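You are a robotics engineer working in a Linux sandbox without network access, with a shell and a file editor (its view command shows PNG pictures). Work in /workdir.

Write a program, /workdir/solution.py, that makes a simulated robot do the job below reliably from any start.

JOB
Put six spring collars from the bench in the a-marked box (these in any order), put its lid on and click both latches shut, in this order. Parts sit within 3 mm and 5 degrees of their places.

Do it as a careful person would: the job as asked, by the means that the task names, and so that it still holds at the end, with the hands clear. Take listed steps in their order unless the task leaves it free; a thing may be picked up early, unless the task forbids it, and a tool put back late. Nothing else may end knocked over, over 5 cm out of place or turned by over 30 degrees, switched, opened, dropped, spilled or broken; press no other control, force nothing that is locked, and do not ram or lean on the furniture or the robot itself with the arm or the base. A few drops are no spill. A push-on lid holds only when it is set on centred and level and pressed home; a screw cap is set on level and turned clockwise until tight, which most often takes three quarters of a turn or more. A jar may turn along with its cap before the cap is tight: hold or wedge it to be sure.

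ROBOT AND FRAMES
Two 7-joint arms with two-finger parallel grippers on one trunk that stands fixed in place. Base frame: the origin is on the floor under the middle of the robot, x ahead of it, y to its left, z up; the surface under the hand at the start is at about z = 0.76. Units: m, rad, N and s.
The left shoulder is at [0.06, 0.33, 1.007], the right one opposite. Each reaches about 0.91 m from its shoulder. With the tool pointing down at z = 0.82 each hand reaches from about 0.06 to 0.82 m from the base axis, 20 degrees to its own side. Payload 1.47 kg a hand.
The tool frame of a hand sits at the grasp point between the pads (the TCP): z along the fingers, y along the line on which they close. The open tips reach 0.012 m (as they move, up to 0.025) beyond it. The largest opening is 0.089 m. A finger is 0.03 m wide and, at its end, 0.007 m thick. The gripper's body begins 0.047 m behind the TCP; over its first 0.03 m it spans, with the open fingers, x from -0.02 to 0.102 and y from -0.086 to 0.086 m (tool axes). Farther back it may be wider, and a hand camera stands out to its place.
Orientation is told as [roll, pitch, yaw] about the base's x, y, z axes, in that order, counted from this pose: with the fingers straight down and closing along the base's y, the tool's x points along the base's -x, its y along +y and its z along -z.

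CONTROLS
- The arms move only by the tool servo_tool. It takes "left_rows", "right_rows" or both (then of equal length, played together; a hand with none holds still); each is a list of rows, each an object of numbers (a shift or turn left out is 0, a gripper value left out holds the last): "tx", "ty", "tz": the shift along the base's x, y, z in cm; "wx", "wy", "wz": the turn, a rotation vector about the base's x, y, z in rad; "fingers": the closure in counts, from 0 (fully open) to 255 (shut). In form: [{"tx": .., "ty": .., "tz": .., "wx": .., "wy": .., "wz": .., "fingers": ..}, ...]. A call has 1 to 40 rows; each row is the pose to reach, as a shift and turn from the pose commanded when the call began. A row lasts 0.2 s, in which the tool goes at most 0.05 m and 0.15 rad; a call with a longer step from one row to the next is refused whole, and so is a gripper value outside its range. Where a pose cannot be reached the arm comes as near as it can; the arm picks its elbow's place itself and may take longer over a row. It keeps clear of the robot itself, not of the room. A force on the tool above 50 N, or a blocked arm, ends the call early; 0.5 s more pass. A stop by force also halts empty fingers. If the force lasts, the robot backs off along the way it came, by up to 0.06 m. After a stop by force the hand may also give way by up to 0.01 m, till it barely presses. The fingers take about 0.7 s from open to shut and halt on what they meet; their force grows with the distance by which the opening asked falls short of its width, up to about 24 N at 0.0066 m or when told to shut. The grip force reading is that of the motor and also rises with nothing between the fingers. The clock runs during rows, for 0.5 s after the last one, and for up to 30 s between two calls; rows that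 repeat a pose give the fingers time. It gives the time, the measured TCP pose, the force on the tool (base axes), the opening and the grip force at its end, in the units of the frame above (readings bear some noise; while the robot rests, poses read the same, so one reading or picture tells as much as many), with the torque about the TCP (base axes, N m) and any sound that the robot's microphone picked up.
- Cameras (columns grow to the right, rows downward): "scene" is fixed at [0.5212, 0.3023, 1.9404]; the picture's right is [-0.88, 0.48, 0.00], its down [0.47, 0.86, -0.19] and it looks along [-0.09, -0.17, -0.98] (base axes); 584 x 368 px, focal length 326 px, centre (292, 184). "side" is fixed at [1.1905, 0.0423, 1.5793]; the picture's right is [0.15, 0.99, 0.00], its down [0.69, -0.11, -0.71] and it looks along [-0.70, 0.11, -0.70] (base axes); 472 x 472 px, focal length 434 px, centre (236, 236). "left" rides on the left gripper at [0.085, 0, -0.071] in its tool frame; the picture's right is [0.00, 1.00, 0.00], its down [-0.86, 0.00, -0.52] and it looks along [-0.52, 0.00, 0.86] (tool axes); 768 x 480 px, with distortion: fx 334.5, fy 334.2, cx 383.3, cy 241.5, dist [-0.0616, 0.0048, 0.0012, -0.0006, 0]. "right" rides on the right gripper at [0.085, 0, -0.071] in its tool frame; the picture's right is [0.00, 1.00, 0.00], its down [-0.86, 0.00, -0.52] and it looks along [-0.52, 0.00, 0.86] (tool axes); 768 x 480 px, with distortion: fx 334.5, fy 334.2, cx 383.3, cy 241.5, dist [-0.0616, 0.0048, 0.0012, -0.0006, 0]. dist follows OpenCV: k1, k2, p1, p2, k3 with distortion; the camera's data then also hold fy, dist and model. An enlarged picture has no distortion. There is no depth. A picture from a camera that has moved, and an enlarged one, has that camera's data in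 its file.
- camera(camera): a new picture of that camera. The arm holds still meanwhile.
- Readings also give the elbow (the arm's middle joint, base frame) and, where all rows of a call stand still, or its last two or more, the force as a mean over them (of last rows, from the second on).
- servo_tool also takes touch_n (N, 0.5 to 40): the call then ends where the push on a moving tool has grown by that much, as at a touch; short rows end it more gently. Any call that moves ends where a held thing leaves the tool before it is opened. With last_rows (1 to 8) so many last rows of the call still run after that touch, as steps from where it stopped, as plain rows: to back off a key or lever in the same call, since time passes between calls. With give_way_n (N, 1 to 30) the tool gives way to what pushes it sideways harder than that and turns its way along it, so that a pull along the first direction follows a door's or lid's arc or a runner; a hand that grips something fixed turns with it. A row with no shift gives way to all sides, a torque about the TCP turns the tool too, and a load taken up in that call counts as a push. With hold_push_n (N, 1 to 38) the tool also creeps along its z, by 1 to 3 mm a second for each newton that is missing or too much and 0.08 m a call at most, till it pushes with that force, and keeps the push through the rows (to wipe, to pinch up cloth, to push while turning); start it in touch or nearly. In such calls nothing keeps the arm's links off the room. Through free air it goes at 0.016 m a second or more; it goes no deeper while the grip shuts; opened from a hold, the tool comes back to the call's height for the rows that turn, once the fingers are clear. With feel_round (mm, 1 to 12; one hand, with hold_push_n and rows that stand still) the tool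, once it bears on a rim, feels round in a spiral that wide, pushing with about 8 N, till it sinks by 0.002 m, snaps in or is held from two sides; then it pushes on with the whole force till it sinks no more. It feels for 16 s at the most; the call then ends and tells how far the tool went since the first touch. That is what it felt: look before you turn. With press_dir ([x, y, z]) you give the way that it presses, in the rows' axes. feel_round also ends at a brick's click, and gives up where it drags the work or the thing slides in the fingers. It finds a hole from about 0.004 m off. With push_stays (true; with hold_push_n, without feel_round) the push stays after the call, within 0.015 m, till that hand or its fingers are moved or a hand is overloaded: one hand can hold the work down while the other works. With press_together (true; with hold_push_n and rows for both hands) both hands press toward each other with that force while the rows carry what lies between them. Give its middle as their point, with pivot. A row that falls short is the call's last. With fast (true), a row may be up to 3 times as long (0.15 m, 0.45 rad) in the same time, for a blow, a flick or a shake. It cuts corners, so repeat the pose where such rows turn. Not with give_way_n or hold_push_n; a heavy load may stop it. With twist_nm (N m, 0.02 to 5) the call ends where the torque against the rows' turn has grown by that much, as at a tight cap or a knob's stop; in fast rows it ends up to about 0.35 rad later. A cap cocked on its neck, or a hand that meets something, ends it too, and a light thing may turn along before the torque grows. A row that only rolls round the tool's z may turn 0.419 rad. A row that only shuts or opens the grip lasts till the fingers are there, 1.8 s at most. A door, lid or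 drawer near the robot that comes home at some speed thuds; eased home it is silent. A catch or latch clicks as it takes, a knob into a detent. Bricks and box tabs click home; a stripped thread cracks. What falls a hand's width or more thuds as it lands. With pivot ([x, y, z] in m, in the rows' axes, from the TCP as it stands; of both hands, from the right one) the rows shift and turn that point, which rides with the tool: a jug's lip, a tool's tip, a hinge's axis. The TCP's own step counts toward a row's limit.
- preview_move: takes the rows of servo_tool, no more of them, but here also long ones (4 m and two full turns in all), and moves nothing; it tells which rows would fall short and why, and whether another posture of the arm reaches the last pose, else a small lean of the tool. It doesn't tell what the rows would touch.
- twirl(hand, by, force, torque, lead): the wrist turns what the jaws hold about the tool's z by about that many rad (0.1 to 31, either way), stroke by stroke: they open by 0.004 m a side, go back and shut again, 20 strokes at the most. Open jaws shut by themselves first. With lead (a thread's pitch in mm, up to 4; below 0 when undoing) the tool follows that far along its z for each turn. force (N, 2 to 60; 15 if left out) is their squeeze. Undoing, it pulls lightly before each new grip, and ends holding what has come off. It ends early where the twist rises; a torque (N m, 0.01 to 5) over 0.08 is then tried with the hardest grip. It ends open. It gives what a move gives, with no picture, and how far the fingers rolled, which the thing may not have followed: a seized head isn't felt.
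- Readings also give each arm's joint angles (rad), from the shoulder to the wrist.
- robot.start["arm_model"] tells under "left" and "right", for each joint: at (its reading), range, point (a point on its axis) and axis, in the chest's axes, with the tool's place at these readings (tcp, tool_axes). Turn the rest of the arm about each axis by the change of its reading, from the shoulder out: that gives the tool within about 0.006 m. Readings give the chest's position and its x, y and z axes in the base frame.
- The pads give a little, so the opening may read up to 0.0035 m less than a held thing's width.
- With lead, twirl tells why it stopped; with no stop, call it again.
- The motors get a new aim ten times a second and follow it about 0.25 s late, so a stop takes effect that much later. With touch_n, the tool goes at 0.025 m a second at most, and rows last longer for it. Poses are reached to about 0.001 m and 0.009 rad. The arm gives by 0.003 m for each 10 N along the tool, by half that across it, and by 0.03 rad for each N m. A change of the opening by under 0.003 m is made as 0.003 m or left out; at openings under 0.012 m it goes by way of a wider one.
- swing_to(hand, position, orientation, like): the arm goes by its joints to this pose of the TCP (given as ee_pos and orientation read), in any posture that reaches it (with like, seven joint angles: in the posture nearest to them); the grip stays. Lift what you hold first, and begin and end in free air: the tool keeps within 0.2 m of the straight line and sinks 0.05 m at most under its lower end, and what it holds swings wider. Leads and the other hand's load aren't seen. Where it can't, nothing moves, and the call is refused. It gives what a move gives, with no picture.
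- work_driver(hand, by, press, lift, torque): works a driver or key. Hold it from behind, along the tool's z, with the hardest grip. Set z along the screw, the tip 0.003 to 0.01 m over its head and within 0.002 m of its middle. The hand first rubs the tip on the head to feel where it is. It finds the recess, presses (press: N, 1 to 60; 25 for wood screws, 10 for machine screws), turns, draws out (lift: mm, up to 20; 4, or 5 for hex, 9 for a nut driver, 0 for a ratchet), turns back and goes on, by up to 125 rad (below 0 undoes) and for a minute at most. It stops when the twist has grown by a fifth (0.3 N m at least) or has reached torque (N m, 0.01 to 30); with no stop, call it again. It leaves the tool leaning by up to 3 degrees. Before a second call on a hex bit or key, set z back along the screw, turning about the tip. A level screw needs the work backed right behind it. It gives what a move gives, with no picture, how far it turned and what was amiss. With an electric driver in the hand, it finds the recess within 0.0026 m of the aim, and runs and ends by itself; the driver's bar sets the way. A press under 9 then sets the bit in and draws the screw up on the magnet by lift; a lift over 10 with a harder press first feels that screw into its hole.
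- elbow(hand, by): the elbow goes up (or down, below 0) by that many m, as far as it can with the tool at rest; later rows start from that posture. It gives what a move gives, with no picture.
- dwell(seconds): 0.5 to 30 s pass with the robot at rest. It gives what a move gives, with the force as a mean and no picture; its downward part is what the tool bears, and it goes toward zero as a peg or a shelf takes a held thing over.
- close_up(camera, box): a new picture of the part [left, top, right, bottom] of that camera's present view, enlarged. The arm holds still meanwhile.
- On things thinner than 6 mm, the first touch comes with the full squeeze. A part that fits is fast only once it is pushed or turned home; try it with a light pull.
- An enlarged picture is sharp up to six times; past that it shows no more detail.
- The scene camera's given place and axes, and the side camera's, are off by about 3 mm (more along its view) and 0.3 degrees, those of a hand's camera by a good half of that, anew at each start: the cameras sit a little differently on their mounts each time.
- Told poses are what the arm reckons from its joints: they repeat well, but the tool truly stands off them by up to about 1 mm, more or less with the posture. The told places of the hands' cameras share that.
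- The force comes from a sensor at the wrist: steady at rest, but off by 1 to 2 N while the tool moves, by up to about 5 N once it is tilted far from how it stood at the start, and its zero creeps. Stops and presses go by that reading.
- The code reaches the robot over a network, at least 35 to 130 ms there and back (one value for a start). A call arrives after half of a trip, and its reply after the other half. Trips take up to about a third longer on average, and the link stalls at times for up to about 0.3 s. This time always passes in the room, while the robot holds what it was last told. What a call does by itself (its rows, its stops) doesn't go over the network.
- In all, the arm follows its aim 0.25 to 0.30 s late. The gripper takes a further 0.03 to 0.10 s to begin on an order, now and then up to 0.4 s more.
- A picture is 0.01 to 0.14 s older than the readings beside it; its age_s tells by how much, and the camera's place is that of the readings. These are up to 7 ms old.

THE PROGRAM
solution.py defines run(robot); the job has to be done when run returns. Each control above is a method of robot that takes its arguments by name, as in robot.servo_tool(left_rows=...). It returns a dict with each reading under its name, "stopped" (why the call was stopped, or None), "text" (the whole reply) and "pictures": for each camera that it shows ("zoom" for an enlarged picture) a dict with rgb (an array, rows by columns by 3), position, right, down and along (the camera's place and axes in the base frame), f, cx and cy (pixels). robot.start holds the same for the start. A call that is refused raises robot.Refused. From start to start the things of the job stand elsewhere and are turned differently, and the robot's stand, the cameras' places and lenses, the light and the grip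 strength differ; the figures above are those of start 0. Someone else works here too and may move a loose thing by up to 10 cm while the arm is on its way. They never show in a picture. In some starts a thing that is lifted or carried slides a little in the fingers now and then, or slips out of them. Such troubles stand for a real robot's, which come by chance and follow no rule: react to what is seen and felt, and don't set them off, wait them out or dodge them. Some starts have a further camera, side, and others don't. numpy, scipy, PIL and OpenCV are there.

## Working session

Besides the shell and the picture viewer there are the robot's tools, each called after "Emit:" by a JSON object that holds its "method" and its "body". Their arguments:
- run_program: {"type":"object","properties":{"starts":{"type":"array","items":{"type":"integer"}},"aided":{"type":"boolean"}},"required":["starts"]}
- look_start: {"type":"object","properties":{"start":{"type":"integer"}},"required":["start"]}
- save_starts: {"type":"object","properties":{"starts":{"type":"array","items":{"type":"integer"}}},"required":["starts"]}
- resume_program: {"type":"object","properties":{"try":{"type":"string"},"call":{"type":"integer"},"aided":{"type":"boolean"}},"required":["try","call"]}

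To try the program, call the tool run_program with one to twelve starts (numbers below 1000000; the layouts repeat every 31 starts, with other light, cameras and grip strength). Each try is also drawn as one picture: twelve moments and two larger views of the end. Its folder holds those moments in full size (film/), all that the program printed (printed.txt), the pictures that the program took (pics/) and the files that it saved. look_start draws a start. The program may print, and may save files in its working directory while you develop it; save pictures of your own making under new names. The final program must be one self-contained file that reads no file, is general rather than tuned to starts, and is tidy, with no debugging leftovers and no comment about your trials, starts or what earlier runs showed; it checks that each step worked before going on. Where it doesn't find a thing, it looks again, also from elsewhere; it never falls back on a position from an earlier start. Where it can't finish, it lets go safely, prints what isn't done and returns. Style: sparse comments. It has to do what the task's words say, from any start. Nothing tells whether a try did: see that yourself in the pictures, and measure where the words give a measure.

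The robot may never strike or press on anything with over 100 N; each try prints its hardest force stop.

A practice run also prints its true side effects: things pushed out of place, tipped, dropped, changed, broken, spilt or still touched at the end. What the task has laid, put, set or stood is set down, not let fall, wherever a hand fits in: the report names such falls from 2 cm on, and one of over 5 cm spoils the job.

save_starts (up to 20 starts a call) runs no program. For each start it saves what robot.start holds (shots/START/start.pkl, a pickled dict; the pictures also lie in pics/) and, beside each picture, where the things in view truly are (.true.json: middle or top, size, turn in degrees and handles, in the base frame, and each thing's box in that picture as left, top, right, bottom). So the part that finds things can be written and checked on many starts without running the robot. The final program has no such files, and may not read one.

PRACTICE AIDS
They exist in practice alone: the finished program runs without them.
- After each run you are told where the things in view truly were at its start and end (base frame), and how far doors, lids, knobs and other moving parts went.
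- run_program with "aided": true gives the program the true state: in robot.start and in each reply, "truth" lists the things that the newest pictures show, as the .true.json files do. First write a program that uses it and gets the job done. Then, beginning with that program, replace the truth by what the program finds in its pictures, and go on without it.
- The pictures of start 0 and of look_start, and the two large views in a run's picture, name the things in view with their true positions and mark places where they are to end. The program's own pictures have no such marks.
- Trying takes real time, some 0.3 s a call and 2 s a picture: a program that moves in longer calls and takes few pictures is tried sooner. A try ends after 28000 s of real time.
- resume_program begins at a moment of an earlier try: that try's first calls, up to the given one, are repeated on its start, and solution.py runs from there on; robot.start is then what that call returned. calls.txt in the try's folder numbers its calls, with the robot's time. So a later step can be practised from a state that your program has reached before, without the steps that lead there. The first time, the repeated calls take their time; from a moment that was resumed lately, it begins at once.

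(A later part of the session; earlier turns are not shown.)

```bash
cd /workdir; ls; ls src dev runs | head -120; wc -l src/*.py
```

```text
build.sh
dev
ed.py
mg.py
mont.py
pics
runs
shots
solution.py
src
start0
summ.py
summ2.py
dev:
base.py
ex1.py
ex2.py
ex3.py
ex4.py
ex5.py
ex6.py
ex7.py
ex8.py
geo.py
r_l1.py
r_latch.py
r_lid.py
r_x1.py
r_x2.py
r_x3.py
r_x4.py
resume.py
t_blue.py
t_col.py
t_free.py
t_latch.py
t_latch2.py
t_mask.py
t_out.py
t_plan.py
t_slide.py
t_tint.py
top.py
tv.py
wrap.py

runs:
003_start6
004_start8
005_start8
006_start8
007_start8
008_start8
009_start8
010_start8
011_start0
011_start2
012_start1
012_start13
012_start2
012_start5
013_start2
014_start2
015_start2
016_start0
016_start13
016_start2
016_start5
017_start2
017_start3
017_start33
017_start4
017_start64
018_start2
018_start3
019_start2
020_start0
020_start13
020_start2
021_start13
022_start5
023_start1
024_start13
025_start13
026_start13
027_start13
028_start13
029_start13
030_start0
031_start13
032_start1

src:
a_head.py
b_vision.py
c_outline.py
d_arm.py
e_room.py
f_job.py
g_collars.py
h_lid.py
i_latch.py
z_run.py
   76 src/a_head.py
  160 src/b_vision.py
  134 src/c_outline.py
  209 src/d_arm.py
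   76 src/e_room.py
  217 src/f_job.py
  196 src/g_collars.py
  102 src/h_lid.py
  150 src/i_latch.py
   12 src/z_run.py
 1332 total
```

```bash
cd /workdir; cat src/a_head.py src/d_arm.py src/e_room.py
```

```text
"""Packs six spring collars into the box, puts its lid on and clicks both latches shut."""
import itertools
from collections import namedtuple

import cv2
import numpy as np
from scipy import ndimage
from scipy.spatial import cKDTree
from scipy.spatial.transform import Rotation

BENCH = 0.76
RIM = 0.937
LID_HEIGHT = 0.016
LID_SEAT = 0.925
HINGE_OUT, HINGE_Z = 0.138, 0.922
RING, RING_TOP = 0.027, 0.782
COUNT = 6

UP = np.array([0.0, 0.0, 1.0])
deg = np.radians

Thing = namedtuple('Thing', 'at yaw score tilt', defaults=[np.zeros(3)])
Pose = namedtuple('Pose', 'p R')


def wrap(angle, period=2 * np.pi):
    return (angle + period / 2) % period - period / 2


def unit(angle):
    return np.array([np.cos(angle), np.sin(angle), 0.0])


def bearing(v):
    return np.arctan2(v[1], v[0])


def flat(v):
    return np.array([v[0], v[1], 0.0])


def turn(rotvec):
    return Rotation.from_rotvec(rotvec).as_matrix()


def axes(thing):
    return turn(thing.tilt) @ turn(UP * thing.yaw)


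def to_world(thing, local):
    return thing.at + np.asarray(local, float) @ axes(thing).T


def to_local(thing, points):
    return (np.asarray(points, float) - thing.at) @ axes(thing)


def yaw_and_tilt(R):
    axis = np.cross(UP, R[:, 2])
    tilt = axis / max(np.linalg.norm(axis), 1e-9) * np.arctan2(np.linalg.norm(axis), R[2, 2])
    return bearing(turn(-tilt) @ R[:, 0]), tilt


def apart(a, b):
    return np.linalg.norm(a.at - b.at)


def alike(thing, old):
    """The same oblong, told with the yaw nearest to the one it had."""
    return thing if old is None else thing._replace(yaw=old.yaw + wrap(thing.yaw - old.yaw, np.pi))


def best(things):
    return max(things, key=lambda thing: thing.score)




# ---------------------------------------------------------------- arms

DOWN = np.diag([-1.0, 1.0, -1.0])
OPEN = 0.0888
CAMERA, CAMERA_TILT = np.array([0.085, 0.0, -0.071]), deg(31)
UPPER_ARM, FOREARM, WRIST_OFFSET, WRIST_BACK = 0.2977, 0.3512, 0.076, 0.247
ROLL_LIMIT = 2.98


class Hitch(Exception):
    """A step went wrong in a way that another look may put right."""


class Slipped(Hitch):
    pass


Load = namedtuple('Load', 'name points least_gap home')


def attitude(heading, lean=0.0, toward=None):
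    """Tool axes with the camera's side facing `heading` and the fingers leaning `toward` a bearing."""
    toward = heading if toward is None else toward
    return turn(np.cross(unit(toward), UP) * lean) @ turn(UP * (heading - np.pi)) @ DOWN


def heading_and_lean(R):
    return yaw_and_tilt(R * [1, -1, -1])


def shifted(pose, by):
    return Pose(pose.p + by, pose.R)


def at_height(pose, z):
    return Pose(flat(pose.p) + z * UP, pose.R)


def between(a, b, step=0.04, long_way=False):
    """Evenly spaced poses from just after a up to b."""
    (heading_a, lean_a), (heading_b, lean_b) = heading_and_lean(a.R), heading_and_lean(b.R)
    swing = wrap(heading_b - heading_a)
    swing -= long_way * np.copysign(2 * np.pi, swing)
    n = max(np.linalg.norm(b.p - a.p) / step, np.hypot(swing, np.linalg.norm(lean_b - lean_a)) / 0.135, 1)
    return [Pose(a.p + (b.p - a.p) * k, turn(lean_a + (lean_b - lean_a) * k) @ attitude(heading_a + swing * k))
            for k in np.linspace(0, 1, int(np.ceil(n - 1e-6)) + 1)[1:]]


def closure(gap):
    return int(np.clip(round((OPEN - gap) / 0.00035), 0, 255)) if gap else 255


def tip_reach(gap):
    return np.interp(gap, [0, 0.031, 0.045, 0.06, 0.075, OPEN], [0.0242, 0.0246, 0.0233, 0.0212, 0.0172, 0.012])


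def hand_pieces(gap, grown=0.0, step=0.015):
    """Point clouds of the hand's convex pieces in tool axes, fingers first."""
    tip, pad = tip_reach(gap), gap / 2
    knuckle = (-0.036 - 0.3 * gap, -0.012, 0.012, 0.01, 0.051 + 0.42 * gap)
    sections = [
        ((tip, -0.015, 0.015, pad, pad + 0.007), (tip - 0.011, -0.015, 0.015, pad, pad + 0.007)),
        ((tip - 0.011, -0.015, 0.015, pad, pad + 0.013), (tip - 0.042, -0.015, 0.015, pad, pad + 0.013)),
        ((tip - 0.042, -0.012, 0.012, pad, pad + 0.013), knuckle),
        (knuckle, (-0.085, -0.012, 0.012, 0.01, 0.05)),
        ((-0.045, -0.026, 0.026, 0, 0.052), (-0.15, -0.038, 0.038, 0, 0.046)),
        ((-0.082, -0.057, -0.03, 0, 0.018), (-0.118, -0.057, -0.03, 0, 0.018)),
        ((-0.066, 0.075, 0.109, 0, 0.015), (-0.098, 0.075, 0.109, 0, 0.015)),
        ((-0.15, -0.04, 0.04, 0, 0.053), (-0.19, -0.04, 0.04, 0, 0.053))]
    pieces = []
    for near, far in sections:
        cuts = np.linspace(near, far, 2 + int((near[0] - far[0]) / step)) + grown * np.array([0, -1, 1, -1, 1])
        cuts[0, 0] += grown
        cloud = np.array([(x, y, z) for z, x0, x1, y0, y1 in cuts
                          for x in np.linspace(x0, x1, 1 + round(0.03 / step))
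                          for y in np.linspace(y0, y1, 2 + int(0.75 * (y1 - y0) / step))])
        pieces += [cloud, cloud * [1, -1, 1]]
    return pieces


class Arm:
    def __init__(self, robot, readings, side):
        self.robot, self.readings, self.side = robot, readings, side
        self.sign = 1 if side == 'left' else -1
        self.shoulder = np.add(robot.start['chest position'], robot.start['arm_model'][side]['point'][0])
        self.load = None
        self.clicked = False

    def read(self, name):
        return np.array(self.readings[f'{self.side}_{name}'], float)

    @property
    def pose(self):
        return Pose(self.read('ee_pos'), Rotation.from_euler('xyz', self.read('orientation')).as_matrix() @ DOWN)

    @property
    def gap(self):
        return float(self.read('finger_gap'))

    def note(self, reply):
        self.readings.update(reply)
        self.clicked |= 'heard: click' in reply['text']
        return reply

    def posture(self, pose):
        """Spare reach, wrist roll and elbow for a pose, with the elbow up."""
        z = pose.R[:, 2]
        flange = ahead = pose.p - WRIST_BACK * z - self.shoulder
        spares = []
        for _ in range(3):
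            across = ahead - (ahead @ z) * z
            across = across / np.linalg.norm(across)
            wrist = flange - WRIST_OFFSET * across
            far = np.linalg.norm(wrist)
            spares.append(UPPER_ARM + FOREARM - far)
            rise = np.arcsin(wrist[2] / far) - np.arccos(min(1, (FOREARM**2 + far**2 - UPPER_ARM**2) / (2 * FOREARM * far)))
            ahead = np.cos(rise - deg(12.75)) * unit(bearing(wrist)) + np.sin(rise - deg(12.75)) * UP
        elbow = self.shoulder + wrist - FOREARM * (np.cos(rise) * unit(bearing(wrist)) + np.sin(rise) * UP)
        return min(spares), np.arctan2(across @ pose.R[:, 1], across @ pose.R[:, 0]), elbow

    def spare(self, pose):
        return self.posture(pose)[0]

    def reaches(self, pose, spare=0.006):
        reach, roll, _ = self.posture(pose)
        return reach > spare and abs(roll) < ROLL_LIMIT

    def pulled_in(self, pose, spare=0.006):
        """The pose, moved toward the shoulder as far as it takes to be in reach."""
        for _ in range(6):
            lack = spare - self.spare(pose)
            if lack <= 0:
                break
            pose = shifted(pose, unit(bearing(self.shoulder - pose.p + WRIST_BACK * pose.R[:, 2])) * (lack + 0.0005))
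        return pose

    def roll_allows(self, start, poses, present):
        rolls = np.unwrap([self.posture(pose)[1] for pose in [start, *poses]])
        if present:
            joint = self.sign * self.read('joint angles')[6]
            rolls += joint + wrap(rolls[0] - joint) - rolls[0]
        return abs(rolls[-1]) < ROLL_LIMIT + 0.1 and abs(rolls).max() < max(abs(rolls[0]), ROLL_LIMIT) + 0.2

    def rows(self, poses, gap=None):
        here, rows, last = self.pose, [], np.zeros(3)
        for pose in poses:
            spin = Rotation.from_matrix(pose.R @ here.R.T).as_rotvec()
            other_way = spin * (1 - 2 * np.pi / max(np.linalg.norm(spin), 1e-9))
            last = min(spin, other_way, key=lambda v: np.linalg.norm(v - last))
            row = dict(zip(('tx', 'ty', 'tz', 'wx', 'wy', 'wz'), map(float, (*(100 * (pose.p - here.p)), *last))))
            rows.append(row if gap is None else {**row, 'fingers': closure(gap)})
        return rows

    def servo(self, rows, **options):
        reply = self.note(self.robot.servo_tool(**{f'{self.side}_rows': rows}, **options))
        if self.load is not None and self.gap < self.load.least_gap:
            name, self.load = self.load.name, None
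            raise Slipped(f'the {name} slipped from the fingers')
        return reply

    def previews(self, poses):
        keep = np.unique(np.linspace(0, len(poses) - 1, min(len(poses), 30)).round().astype(int))
        reply = self.robot.preview_move(**{f'{self.side}_rows': self.rows([poses[k] for k in keep])})
        return 'fall short' not in reply['text']

    def follow(self, poses, gap=None, **options):
        """Plays the poses; True if all were reached, False if a touch ended it."""
        while poses:
            here, part = self.pose, []
            for pose in poses:
                steps = between(part[-1] if part else here, pose, 0.046)
                if part and (len(part) + len(steps) > 40 or Rotation.from_matrix(pose.R @ here.R.T).magnitude() > 2.6):
                    break
                part, poses = part + steps, poses[1:]
            reply = self.servo(self.rows(part, gap), **options)
            if not reply['stopped'] and 0.005 < np.linalg.norm(self.pose.p - part[-1].p) < 0.03:
                reply = self.servo(self.rows(between(self.pose, part[-1], 0.01), gap), **options)
            if reply['stopped'] and 'touch_n' in options:
                return False
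            if reply['stopped'] or np.linalg.norm(self.pose.p - part[-1].p) > 0.012:
                raise Hitch(f'the {self.side} hand was held up on its way')
        return True

    def move(self, pose, step=0.04, **options):
        return self.follow(between(self.pose, pose, step), **options)

    def touch(self, pose, force, step=0.002):
        """Goes toward the pose; True if it met something on the way."""
        return not self.move(pose, step, touch_n=force)

    def grip(self, gap):
        self.servo([{'fingers': closure(gap)}])

    def raise_elbow(self):
        sag = self.posture(self.pose)[2][2] - self.read('elbow')[2]
        if sag > 0.03:
            self.note(self.robot.elbow(hand=self.side, by=float(sag)))

    def press(self, force):
        self.servo([{}] * 5, hold_push_n=force)

    def with_fingers(self, pic):
        here = self.pose
        return {**pic, 'fingers': [here.p + piece @ here.R.T for piece in hand_pieces(self.gap, 0.002)[:10]]}

    def picture(self):
        return self.with_fingers(self.note(self.robot.camera(camera=self.side))['pictures'][self.side])


# ---------------------------------------------------------------- keeping clear

COLLAR_BODY = np.vstack([COIL[::3, ::2].reshape(-1, 3), HANDLES[:, ::2].reshape(-1, 3)])
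LINK_RADIUS = 0.052


class Room:
    """What is known of the things on the bench, and ways for a hand between them."""

    def __init__(self, blocked):
        self.blocked = cKDTree(blocked[:, :2]) if len(blocked) else None
        self.box, self.box_top = None, RIM
        self.collars = []

    def box_distance(self, points, flaps=True):
        if self.box is None:
            return points[:, 2] - self.box_top
        x, y, z = (local := to_local(self.box, points)).T
        wall = BOX.outside(local) + np.interp(z, [BENCH, 0.9, 0.915], [0.014, 0.008, -0.004])
        out, low = (0.16, 0.895) if flaps else (0.142, 0.914)
        latch = np.max([abs(x) - out, abs(y) - 0.05, low - z], axis=0)
        return np.maximum(np.minimum(wall, latch), z - self.box_top)

    def block_distance(self, points):
        if self.blocked is None:
            return np.ones(len(points))
        beside = self.blocked.query(points[:, :2], distance_upper_bound=0.12)[0]
        return np.maximum(beside - 0.015, points[:, 2] - 1.07)

    def distance(self, points):
        return np.minimum(self.box_distance(points), self.block_distance(points))

    def collar_distance(self, points, collars):
        low = points[points[:, 2] < RING_TOP + 0.03]
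        if not len(low) or not collars:
            return 0.03
        return cKDTree(np.vstack([to_world(collar, COLLAR_BODY) for collar in collars])).query(low)[0].min()

    def link_clearance(self, arm, poses):
        centres = []
        for pose in poses:
            flange, elbow = pose.p - WRIST_BACK * pose.R[:, 2], arm.posture(pose)[2]
            centres += [pose.p - 0.2 * pose.R[:, 2], *np.linspace(flange, elbow, 7)]
        return self.distance(np.array(centres)).min() - LINK_RADIUS

    def clearance(self, arm, poses, body, floor=RING_TOP):
        points = np.vstack([pose.p + body @ pose.R.T for pose in poses])
        return min(self.distance(points).min(), points[:, 2].min() - floor, self.link_clearance(arm, poses))

    def routes(self, arm, start, goal, body, present=False):
        """Ways from start to goal, lowest first; `body` is the hand with its load, in tool axes."""
        ends = min(self.clearance(arm, [pose], body) for pose in (start, goal))
        margin = min(0.025, ends - 0.25 * abs(ends) - 0.001)
        for z in (None, 0.88, 0.94, 1.0, 1.05, 1.12, 1.18):
            if z is not None and z < min(start.p[2], goal.p[2]) - 0.06:
                continue
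            a, b = (pose if z is None else at_height(pose, max(z, pose.p[2])) for pose in (start, goal))
            for long_way in (False, True):
                poses = between(a, b, long_way=long_way)
                if a.p[2] > start.p[2]:
                    poses = between(start, a) + [a] + poses
                if b.p[2] > goal.p[2]:
                    poses = poses + [b] + between(b, goal)
                poses = [arm.pulled_in(pose, min(0.006, arm.spare(goal))) for pose in poses]
                if arm.roll_allows(start, poses, present) and self.clearance(arm, poses, body) > margin:
                    yield poses


def hand_body(gap, load=None):
    return np.vstack(hand_pieces(gap) + ([] if load is None else [load]))


def in_tool(pose, points):
    return (points - pose.p) @ pose.R
```

```bash
cd /workdir; cat src/f_job.py src/g_collars.py
```

```text
# ---------------------------------------------------------------- the job

WORK_AREA = (np.array([0.6, 0.15, 0.0]), np.array([0.38, 0.62]))
COIL_GAP, COIL_WALL, PACK_LEAN = 0.03, 0.0245, deg(-12)
HOVER, OVER_BOX = 0.048, 0.997
STRAP_GAP, OVER_STRAP, PRESSED_IN = 0.031, 0.0205, 0.003
FLAP_HALF, FLAP_ARC, GROOVE, PINCH_GAP = 0.043, 0.021, 0.9348, 0.044
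SHUT_HAND = np.vstack(hand_pieces(0, step=0.005)[:8] + hand_pieces(0)[8:])

Grasp = namedtuple('Grasp', 'twist lean side')
Flick = namedtuple('Flick', 'above way_in sweep way_out')


class Unfinished(Exception):
    pass


def lies_seated(lid):
    return abs(BENCH + lid.at[2] - LID_SEAT) < 0.008 and np.linalg.norm(lid.tilt) < deg(1.5)


def coil_pose(collar, grasp):
    """The hand on a coil's wall, one finger inside; `twist` is its heading from the collar's handles."""
    R = attitude(collar.yaw + grasp.twist, grasp.lean)
    tip_z = BENCH + 0.004 + 0.015 * abs(np.sin(grasp.lean))
    aim = collar.at + grasp.side * COIL_WALL * R[:, 1] + 0.78 * UP
    return Pose(aim + R[:, 2] * ((tip_z - aim[2]) / R[2, 2] - 0.0245), R)


class Job:
    def __init__(self, robot):
        self.robot, readings = robot, dict(robot.start)
        self.left, self.right = (Arm(robot, readings, side) for side in ('left', 'right'))
        self.fixed_cameras = [name for name in ('scene', 'side') if name in robot.start['pictures']]
        pics = {name: dict(pic) for name, pic in robot.start['pictures'].items()}
        for arm in (self.left, self.right):
            pics[arm.side] = arm.with_fingers(pics[arm.side])
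        self.first_pics = list(pics.values())
        self.room = Room(blocked_ground(self.first_pics))
        self.lid = self.lid_home = self.box_home = None
        self.box_tints = {}
        self.working = None
        self.stacks, self.stack_tops = [0, 0], [0.003, 0.003]
        self.fallen_in = 0
        self.must_search = False
        self.places = []

    # -------- getting about

    def way(self, arm, goal, gap=None, then=()):
        """Poses that lead to the goal, and from which the arm can go on through `then`; None if there are none."""
        body = hand_body(max(arm.gap, gap or 0), None if arm.load is None else arm.load.points)
        arm.raise_elbow()
        routes = itertools.islice(self.room.routes(arm, arm.pose, goal, body, present=True), 3 if then else None)
        return next((poses + [goal] for poses in routes if arm.previews([*poses, *then])), None)

    def go(self, arm, goal, gap=None):
        poses = self.way(arm, goal, gap)
        if poses is None:
            raise Hitch(f'no clear way for the {arm.side} hand')
        arm.follow(poses, gap)

    def park(self, arm):
        place = np.array([0.3, 0.56 * arm.sign, 1.15])
        if np.linalg.norm(arm.pose.p - place) > 0.02:
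            outward = bearing(place - arm.shoulder)
            roll = np.clip(arm.posture(arm.pose)[1], -2.0, 2.0)
            self.go(arm, Pose(place, attitude(outward + roll)))

    def use(self, arm):
        if self.working is not arm:
            self.park(self.right if arm is self.left else self.left)
            self.working = arm

    def rise(self, arm):
        """Draws the hand straight up, clear of whatever it is near."""
        here = arm.pose
        over_box = self.room.box is not None and BOX.outside(to_local(self.room.box, here.p)) < 0.0
        z = OVER_BOX if over_box else 0.845
        if here.p[2] < z - 0.005:
            arm.follow([arm.pulled_in(pose, 0.002) for pose in between(here, at_height(here, z), 0.015)])

    def let_go(self, arm):
        """Sets down whatever the hand holds, where it came from if there is a way."""
        if arm.load is not None:
            spot = arm.load.home
            try:
                self.rise(arm)
                self.go(arm, arm.pulled_in(at_height(spot, max(arm.pose.p[2], spot.p[2] + HOVER))))
                box = self.room.box = alike(self.best_outline(self.fixed_pictures(), BOX) or self.room.box, self.room.box)
                while self.room.box_distance(at_height(spot, 0.92).p + arm.load.points @ spot.R.T).min() < 0.015:
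                    spot = shifted(spot, 0.01 * unit(bearing(spot.p - box.at)))
                self.go(arm, shifted(spot, HOVER * UP))
            except Slipped:
                raise
            except Hitch:
                pass
            arm.touch(at_height(arm.pose, spot.p[2] - 0.006), 2.5, 0.004)
            arm.load = None
            arm.grip(arm.gap + 0.01)
        self.rise(arm)

    def attempt(self, step, tries):
        """Runs a step; after a hitch frees the hand and runs it anew."""
        for _ in range(tries):
            try:
                if self.working is not None:
                    self.let_go(self.working)
                return step()
            except (Hitch, self.robot.Refused) as hitch:
                print(f'{hitch}; trying again')
        raise Unfinished

    # -------- looking

    def fixed_pictures(self):
        return [dict(self.robot.camera(camera=name)['pictures'][name]) for name in self.fixed_cameras]

    def view_pose(self, arm, at, z, heading):
        R = attitude(heading, CAMERA_TILT)
        return Pose(at + z * UP - R @ CAMERA, R)

    def look_down(self, arm, at, z, headings=None):
        """A picture from straight above a place, or from as near as the arm gets."""
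        outward = bearing(at - arm.shoulder)
        if headings is None:
            roll = arm.posture(arm.pose)[1]
            headings = outward + np.array(sorted(deg(np.arange(-135, 136, 15)), key=lambda a: abs(a - roll)))
        body = hand_body(arm.gap, None if arm.load is None else arm.load.points)
        poses = [self.view_pose(arm, at, z + rise, heading) for rise in (0, 0.04, 0.08) for heading in headings]
        poses += [arm.pulled_in(self.view_pose(arm, at, max(z, low), heading), 0.02)
                  for low in (1.1, 1.2) for heading in (headings[0], outward)]
        for pose in poses:
            if arm.reaches(pose) and self.room.clearance(arm, [pose], body) > 0.02:
                self.go(arm, pose)
                return arm.picture()
        raise Hitch('no place to look from')

    def best_outline(self, pics, shape):
        found = best([find_outline(pic, shape, Thing(WORK_AREA[0], 0, 0), WORK_AREA[1]) for pic in pics])
        return found if found.score > 0.6 else None

    def search_outline(self, arm, shape):
        found = self.best_outline(self.fixed_pictures(), shape)
        if found is None and shape is LID:
            found = self.search_fallen_lid(arm)
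        for y in (0.25, 0.55, -0.05):
            if found is None:
                found = self.best_outline([self.look_down(arm, np.array([0.55, y, 0]), 1.28)], shape)
        return found

    def vetted_lid(self, arm, pic, fit):
        return fit if blueness(pic, LID, fit) > self.box_tints.get(arm, -1) + 0.08 else fit._replace(score=0.0)

    def measure(self, arm, shape, guess, both_ways=False):
        """The pose of the box or lid from right above; opposite headings cancel the camera's own error."""
        free = shape is LID
        for _ in range(4):
            guess = guess or self.search_outline(arm, shape)
            if guess is None:
                break
            z = shape.top + guess.at[2] + 0.21 + 0.1 * np.linalg.norm(guess.tilt)
            outward, first = bearing(guess.at - arm.shoulder), np.copysign(np.pi / 2, arm.posture(arm.pose)[1])
            fits = []
            for headings in ([outward + first], [outward - first]) if both_ways else (None,):
                pic = self.look_down(arm, flat(guess.at), z, headings)
                fit = fit_outline(pic, shape, guess, free=free)
                if fit.score < 0.8:
                    fit = best([fit, find_outline(pic, shape, guess, (0.12, 0.12), free)])
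                if shape is LID:
                    fit = self.vetted_lid(arm, pic, fit)
                elif fit.score >= 0.65:
                    self.box_tints.setdefault(arm, blueness(pic, BOX, fit))
                if fit.score < 0.65 or apart(fit, guess) > 0.025 or (fits and apart(fit, fits[0]) > 0.012):
                    guess = fit if fit.score > 0.55 else None
                    break
                fits.append(alike(fit, guess))
            else:
                return Thing(*(np.mean(values, axis=0) for values in zip(*fits)))
        raise Hitch(f'the {shape.name} was not found')

    def measure_box(self, arm, both_ways=False):
        self.room.box = alike(self.measure(arm, BOX, self.room.box, both_ways), self.room.box)

    def notice_collars(self, pic, centre, half, res=0.001):
        seen = [collar for collar in find_collars(pic, centre, half, res)
                if self.room.distance(collar.at[None] + RING_TOP * UP)[0] > 0.015]
        self.room.collars = seen + [old for old in self.room.collars if all(apart(old, new) > 0.045 for new in seen)]
        return seen

    def wanted(self):
        return COUNT - sum(self.stacks) - self.fallen_in

    def search_collars(self):
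        """Looks over the bench until all the missing collars are known, or there is nowhere else to look."""
        self.room.collars, self.must_search = [], False
        for pic in self.fixed_pictures():
            self.notice_collars(pic, *WORK_AREA)
        first = self.working or self.left
        spots = [(self.left, 0.48, -0.02), (self.right, 0.55, -0.18), (self.right, 0.72, -0.05),
                 (self.left, 0.72, 0.2), (self.left, 0.4, 0.25), (self.left, 0.6, 0.5)]
        for arm, x, y in sorted(spots[:2], key=lambda spot: spot[0] is not first) + spots[2:]:
            if len(self.room.collars) >= self.wanted():
                break
            self.use(arm)
            self.notice_collars(self.look_down(arm, np.array([x, y, 0]), 1.17), (x, y), (0.3, 0.3))

    def survey(self):
        self.room.box = self.best_outline(self.first_pics, BOX)
        self.lid = self.best_outline(self.first_pics, LID)
        for pic in sorted(self.first_pics, key=lambda pic: 'fingers' in pic):
            self.notice_collars(pic, *WORK_AREA)
        self.use(self.left)
        self.measure_box(self.left)
        self.must_search = len(self.room.collars) < COUNT

    # -------- collars

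    def others(self, collar):
        return [other for other in self.room.collars if other is not collar]

    def fits_at(self, arm, collar, grasp, others):
        """Whether the hand can come down on the collar, there, with this grasp."""
        pose = coil_pose(collar, grasp)
        above = shifted(pose, HOVER * UP)
        if not (arm.reaches(pose) and arm.reaches(above, 0.003)):
            return False
        body = hand_body(COIL_GAP)
        points = pose.p + body @ pose.R.T
        return (self.room.clearance(arm, [pose, above], body, BENCH - 0.01) > 0.008
                and self.room.collar_distance(points, others) > 0.005
                and cKDTree(to_world(collar, HANDLES.reshape(-1, 3))).query(points)[0].min() > 0.006)

    def seat(self, end):
        """Where a stack stands: coils at opposite ends and sides, so that the handles nest."""
        box = self.room.box
        frame = Thing(box.at, box.yaw + np.pi * end, 1)
        return Thing(to_world(frame, [-0.076, -0.02, 0]), frame.yaw + deg(2), 1)

    def has_way(self, arm, collar, grasp, goal):
        pose = coil_pose(collar, grasp)
        body = hand_body(0.01, in_tool(pose, to_world(collar, COLLAR_BODY)))
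        return next(self.room.routes(arm, shifted(pose, HOVER * UP), goal, body), None) is not None

    def packing_plan(self, arm, collar, others):
        ends = [end for end in (0, 1) if self.stacks[end] < COUNT / 2 and self.stacks[end] <= self.stacks[1 - end] + 1]
        for end, twist in itertools.product(sorted(ends, key=self.stacks.__getitem__), deg([0, 11, -11])):
            grasp = Grasp(twist, PACK_LEAN, -1)
            inside = coil_pose(self.seat(end), grasp)
            over = at_height(inside, OVER_BOX)
            if (arm.reaches(over, 0.008) and arm.reaches(inside) and self.fits_at(arm, collar, grasp, others)
                    and self.has_way(arm, collar, grasp, over)):
                return grasp, end
        return None

    def staging_spots(self, others):
        """Free places within the patch where the collars lay, from which a hand can pack."""
        low, high = np.min(self.places, axis=0), np.max(self.places, axis=0)
        grid = [np.array([x, y, 0]) for x in np.arange(low[0], high[0], 0.03) for y in np.arange(low[1], high[1] + 0.03, 0.03)]
        for at in sorted(grid, key=lambda at: np.linalg.norm(at - self.left.shoulder)):
            for yaw in deg([0, -45, 45, -90]):
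                spot = Thing(at, yaw, 1)
                wires = to_world(spot, COLLAR_BODY)
                if (self.room.collar_distance(wires, others) > 0.028 and self.room.distance(wires).min() > 0.05
                        and any(arm.reaches(coil_pose(spot, Grasp(0, PACK_LEAN, -1)), 0.03)
                                and self.packing_plan(arm, spot, others) for arm in (self.left, self.right))):
                    yield spot

    def relay_plan(self, arm, collar, others, spots):
        outward = bearing(collar.at - arm.shoulder)
        for lean, swing, side in itertools.product(deg([0, 15, 25, 33, 40, 46, 52]),
                                                   deg([0, 15, -15, 30, -30, 60, -60, 90, -90]), (-1, 1)):
            grasp = Grasp(outward + swing - collar.yaw, lean, side)
            if self.fits_at(arm, collar, grasp, others):
                for spot in spots:
                    if (self.fits_at(arm, spot, grasp, others)
                            and self.has_way(arm, collar, grasp, shifted(coil_pose(spot, grasp), HOVER * UP))):
                        return grasp, spot
        return None

    def choose(self):
        """The next thing to do with a collar: pack it, or bring it to where it can be packed."""
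        arms = sorted((self.left, self.right), key=lambda arm: arm is not self.working)
        collars = sorted(self.room.collars, key=lambda collar: np.linalg.norm(collar.at - self.left.shoulder))
        for arm, last_resort in [(arm, False) for arm in arms] + [(arm, True) for arm in arms]:
            for collar in collars:
                plan = self.packing_plan(arm, collar, self.others(collar))
                if plan:
                    return self.pack, arm, collar, *plan
            if arm is self.right or last_resort:
                spots = list(itertools.islice(self.staging_spots(collars), 60 if last_resort else 8))
                for collar in collars:
                    if not self.packing_plan(self.left, collar, self.others(collar)):
                        plan = self.relay_plan(arm, collar, self.others(collar), spots)
                        if plan:
                            return self.relay, arm, collar, *plan
        self.must_search = True
        raise Hitch('no collar is within reach')

    def peek_pose(self, arm, collar, grasp):
        """Near the grasp, but with the whole collar in view ahead of the fingers."""
        hover = shifted(coil_pose(collar, grasp), HOVER * UP)
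        if grasp.lean == PACK_LEAN:
            return hover
        eye, slant = hover.p + hover.R @ CAMERA + 0.02 * UP, grasp.lean - CAMERA_TILT + deg(12)
        sighted = flat(eye) + unit(collar.yaw + grasp.twist) * np.tan(slant) * (eye[2] - RING_TOP)
        peek = arm.pulled_in(shifted(hover, to_world(collar, [0.03, 0, 0.02]) - sighted))
        return peek if self.room.clearance(arm, [peek], hand_body(COIL_GAP)) > 0.015 else hover

    def pick_collar(self, arm, collar, grasp):
        """Takes the collar up; gives how it hangs in the hand, or None if it has to be planned for anew."""
        self.use(arm)
        self.go(arm, self.peek_pose(arm, collar, grasp), COIL_GAP)
        self.room.collars = self.others(collar)
        seen = self.notice_collars(arm.picture(), collar.at, (0.15, 0.15), 0.0008)
        near = min(seen, key=lambda other: apart(other, collar), default=None)
        if near is None or apart(near, collar) > 0.03:
            self.must_search = True
            raise Hitch('a collar is no longer where it was')
        if apart(near, collar) > 0.008 or abs(wrap(near.yaw - collar.yaw)) > deg(6):
            return None
        pose = coil_pose(near, grasp)
        arm.follow(between(arm.pose, arm.pulled_in(shifted(pose, 0.04 * UP), 0.002)) + [shifted(pose, 0.028 * UP)] * 2)
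        if arm.touch(pose, 3, 0.004) and arm.pose.p[2] > pose.p[2] + 0.004:
            raise Hitch('the fingers came down on something')
        arm.grip(0)
        if not 0.006 < arm.gap < 0.018:
            arm.grip(COIL_GAP)
            raise Hitch('the fingers did not close on the coil')
        self.room.collars = self.others(near)
        pose = arm.pose
        arm.load = Load('collar', in_tool(pose, to_world(near, COLLAR_BODY)), 0.002, pose)
        arm.move(shifted(pose, HOVER * UP), 0.016)
        return self.held_collar(arm, near, pose)

    def held_collar(self, arm, collar, pose):
        """The collar's place and turn relative to the hand's heading."""
        pic, lift = arm.picture(), (arm.pose.p[2] - pose.p[2]) * UP
        pic.update(position=pic['position'] - lift, fingers=[piece - lift for piece in pic['fingers']])
        for seen in find_collars(pic, collar.at, (0.12, 0.12), 0.0008, least=0.4):
            if apart(seen, collar) < 0.012 and abs(wrap(seen.yaw - collar.yaw)) < deg(20):
                collar = seen
        hand = Thing(flat(arm.pose.p), heading_and_lean(arm.pose.R)[0], 1)
        return Thing(to_local(hand, collar.at), wrap(collar.yaw - hand.yaw), 1)

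    def placing_pose(self, arm, held, grasp, spot):
        heading = spot.yaw - held.yaw
        return Pose(spot.at - turn(UP * heading) @ held.at + arm.load.home.p[2] * UP, attitude(heading, grasp.lean))

    def release_collar(self, arm):
        arm.load = None
        arm.grip(arm.gap + 0.012)
        arm.move(shifted(arm.pose, 0.03 * UP), 0.01)
        self.rise(arm)

    def relay(self, arm, collar, grasp, spot):
        held = self.pick_collar(arm, collar, grasp)
        if held is not None:
            pose = self.placing_pose(arm, held, grasp, spot)
            self.go(arm, shifted(pose, HOVER * UP))
            arm.follow(between(arm.pose, shifted(pose, 0.008 * UP))
                       + between(shifted(pose, 0.008 * UP), shifted(pose, -0.004 * UP), 0.002), touch_n=2.5)
            self.release_collar(arm)
            self.room.collars.append(spot)

    def come_over_box(self, arm, held, grasp, end):
        """Brings the collar over its stack, making sure that the box is still there."""
        for _ in range(3):
            pose = self.placing_pose(arm, held, grasp, self.seat(end))
            self.go(arm, at_height(pose, OVER_BOX))
            fit = fit_outline(arm.picture(), BOX, self.room.box, share=0.3)
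            if fit.score > 0.5 and apart(fit, self.room.box) < 0.007 and abs(wrap(fit.yaw - self.room.box.yaw, np.pi)) < deg(2):
                return pose
            self.measure_box(arm)
        raise Hitch('the box is not where it should be')

    def pack(self, arm, collar, grasp, end):
        held = self.pick_collar(arm, collar, grasp)
        if held is None:
            return
        pose = self.come_over_box(arm, held, grasp, end)
        near, lowest = shifted(pose, (self.stack_tops[end] + 0.012) * UP), shifted(pose, -0.003 * UP)
        arm.move(at_height(pose, OVER_BOX - 0.005))
        arm.follow(between(arm.pose, near) + between(near, lowest, 0.002), touch_n=2.5)
        level = arm.pose.p[2] - pose.p[2]
        if level > self.stack_tops[end] + 0.04:
            raise Hitch('something is in the way in the box')
        self.release_collar(arm)
        self.stacks[end] += 1
        self.stack_tops[end] = level + 0.023

    def next_collar(self):
        if self.must_search or not self.room.collars:
            self.search_collars()
            if not self.room.collars:
                raise Hitch('no more collars were found')
        if len(self.places) < len(self.room.collars):
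            self.places = [collar.at for collar in self.room.collars]
        action, arm, *plan = self.choose()
        try:
            action(arm, *plan)
        except Hitch:
            self.must_search = True
            raise

    def pack_collars(self):
        for _ in range(10 * COUNT):
            if self.wanted() == 0:
                return
            self.attempt(self.next_collar, 4)
        raise Unfinished
```

```bash
cd /workdir; cat src/h_lid.py src/z_run.py
```

```text
    # -------- lid

    def search_fallen_lid(self, arm):
        """Looks for the lid on top of the box, or leaning against it."""
        box = self.room.box
        side = bearing((arm.pose.p if self.lid_home is None else self.lid_home.at) - box.at)
        pic = self.look_down(arm, box.at + 0.1 * unit(side), 1.27)
        rests = [Thing(box.at + 0.17 * UP, 0, 0), Thing(box.at + 0.28 * unit(side), 0, 0)]
        for swing, tilt in itertools.product(deg([0, 35, -35, 70, -70]), deg([45, 25, 62])):
            out = unit(side + swing)
            rests.append(Thing(box.at + 0.17 * out + 0.125 * np.sin(tilt) * UP, 0, 0, np.cross(UP, out) * tilt))
        fits = []
        for rest in rests:
            fits.append(self.vetted_lid(arm, pic, find_outline(pic, LID, rest, (0.1, 0.1), free=True)))
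            if fits[-1].score > 0.85:
                break
        return best(fits) if best(fits).score > 0.6 else None

    def strap_poses(self, lid):
        return [Pose(lid.at + LID.top * UP + OVER_STRAP * axes(lid)[:, 2], axes(lid) @ attitude(heading))
                for heading in (0, np.pi)]

    def seated_lid(self):
        return self.room.box._replace(at=self.room.box.at + (LID_SEAT - BENCH) * UP)

    def lid_plan(self, arm, lid, goal):
        """The hand's poses on the strap where the lid lies and at its goal, with the least roll of the wrist."""
        pairs = [pair for pair in zip(self.strap_poses(lid), self.strap_poses(alike(goal, lid)))
                 if arm.reaches(pair[0], 0.002)]
        if not pairs:
            raise Hitch('the lid is out of reach')
        return min(pairs, key=lambda pair: max(abs(arm.posture(pose)[1]) for pose in pair))

    def pick_lid(self, arm, lid, strap, home):
        """Pinches the strap in its finger wells; the first pinch centres it, so that the second goes deep."""
        back = -strap.R[:, 2]
        self.go(arm, arm.pulled_in(shifted(strap, 0.04 * back), 0.002), STRAP_GAP)
        for aside in (0, 0.002, -0.002):
            aim = shifted(strap, aside * strap.R[:, 1])
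            arm.follow([shifted(aim, 0.012 * back)] * 2, STRAP_GAP)
            if not arm.touch(shifted(aim, -0.008 * back), 2, 0.0015):
                break
            for _ in range(2):
                arm.grip(STRAP_GAP)
                arm.press(10)
                arm.grip(0)
                if not 0.0255 < arm.gap < 0.029:
                    break
            else:
                edge = to_world(lid._replace(at=lid.at + LID.top * UP), LID.points[::3] - 0.026 * UP)
                arm.load = Load('lid', in_tool(strap, edge), 0.018, home)
                return
            arm.move(shifted(arm.pose, 0.012 * back))
        raise Hitch('the fingers did not close on the strap')

    def carry_lid(self, arm, seat):
        """Straight up, round, and across without a pause: the thin strap gives little hold."""
        start, over = arm.pose, at_height(seat, 1.0)
        away = unit(bearing(start.p - self.room.box.at))
        raised = at_height(start, over.p[2])
        if start.p[2] < RIM:
            for _ in range(8):
                if self.room.box_distance(at_height(raised, 0.95).p + arm.load.points @ start.R.T).min() < 0.01:
                    raised = shifted(raised, 0.01 * away)
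        way = [at_height(raised, start.p[2] + 0.02), raised, raised, Pose(raised.p, seat.R), over]
        poses = [pose for a, b in zip([start] + way, way) for pose in between(a, b, 0.045)]
        arm.follow([arm.pulled_in(pose, 0.002) for pose in poses] + [over])

    def put_lid_on(self):
        arm = self.left
        self.use(arm)
        lid = self.lid = self.measure(arm, LID, self.lid, both_ways=True)
        leaning, on_bench = np.linalg.norm(lid.tilt) > deg(12), lid.at[2] < 0.03
        if on_bench and not leaning:
            self.lid_home = Thing(flat(lid.at), lid.yaw, 1)
            self.measure_box(arm, both_ways=True)
        strap, home = self.lid_plan(arm, lid, self.lid_home)
        if not leaning:
            strap, seat = self.lid_plan(arm, lid, self.seated_lid())
            home = min(self.strap_poses(self.lid_home), key=lambda pose: abs(arm.posture(pose)[1]))
        self.lid = None
        self.pick_lid(arm, lid, strap, home)
        if leaning:
            arm.move(shifted(arm.pose, -0.06 * strap.R[:, 2]))
            raise Hitch('the lid has to lie flat first')
        self.carry_lid(arm, seat)
        felt = arm.touch(shifted(seat, -0.008 * UP), 3, 0.003)
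        print('lid level', 1000 * (arm.pose.p - seat.p), arm.read('contact_force'), arm.read('ft_torque'))
        if felt:
            arm.press(10)
        print('lid level pressed', 1000 * (arm.pose.p - seat.p), arm.read('contact_force'), arm.read('ft_torque'))
        if not felt or abs(arm.pose.p[2] - seat.p[2] + PRESSED_IN) > 0.003:
            raise Hitch('the lid did not drop into its seat')
        arm.load = None
        arm.grip(0.033)
        self.room.box_top = LID_SEAT + LID_HEIGHT
        self.rise(arm)
        lid = self.lid = self.measure(arm, LID, self.seated_lid())
        print('lid on box', 1000 * to_local(self.seated_lid(), lid.at), np.degrees(wrap(lid.yaw - self.room.box.yaw, np.pi)), np.degrees(lid.tilt), lid.score)
        if apart(lid, self.seated_lid()) > 0.008 or np.linalg.norm(lid.tilt) > deg(1.5):
            raise Hitch('the lid does not lie level on the box')


def run(robot):
    job = Job(robot)
    try:
        job.attempt(job.survey, 3)
        job.pack_collars()
        job.attempt(job.put_lid_on, 8)
        job.shut_latches()
        job.park(job.working)
    except Unfinished:
        print('Not done')
```

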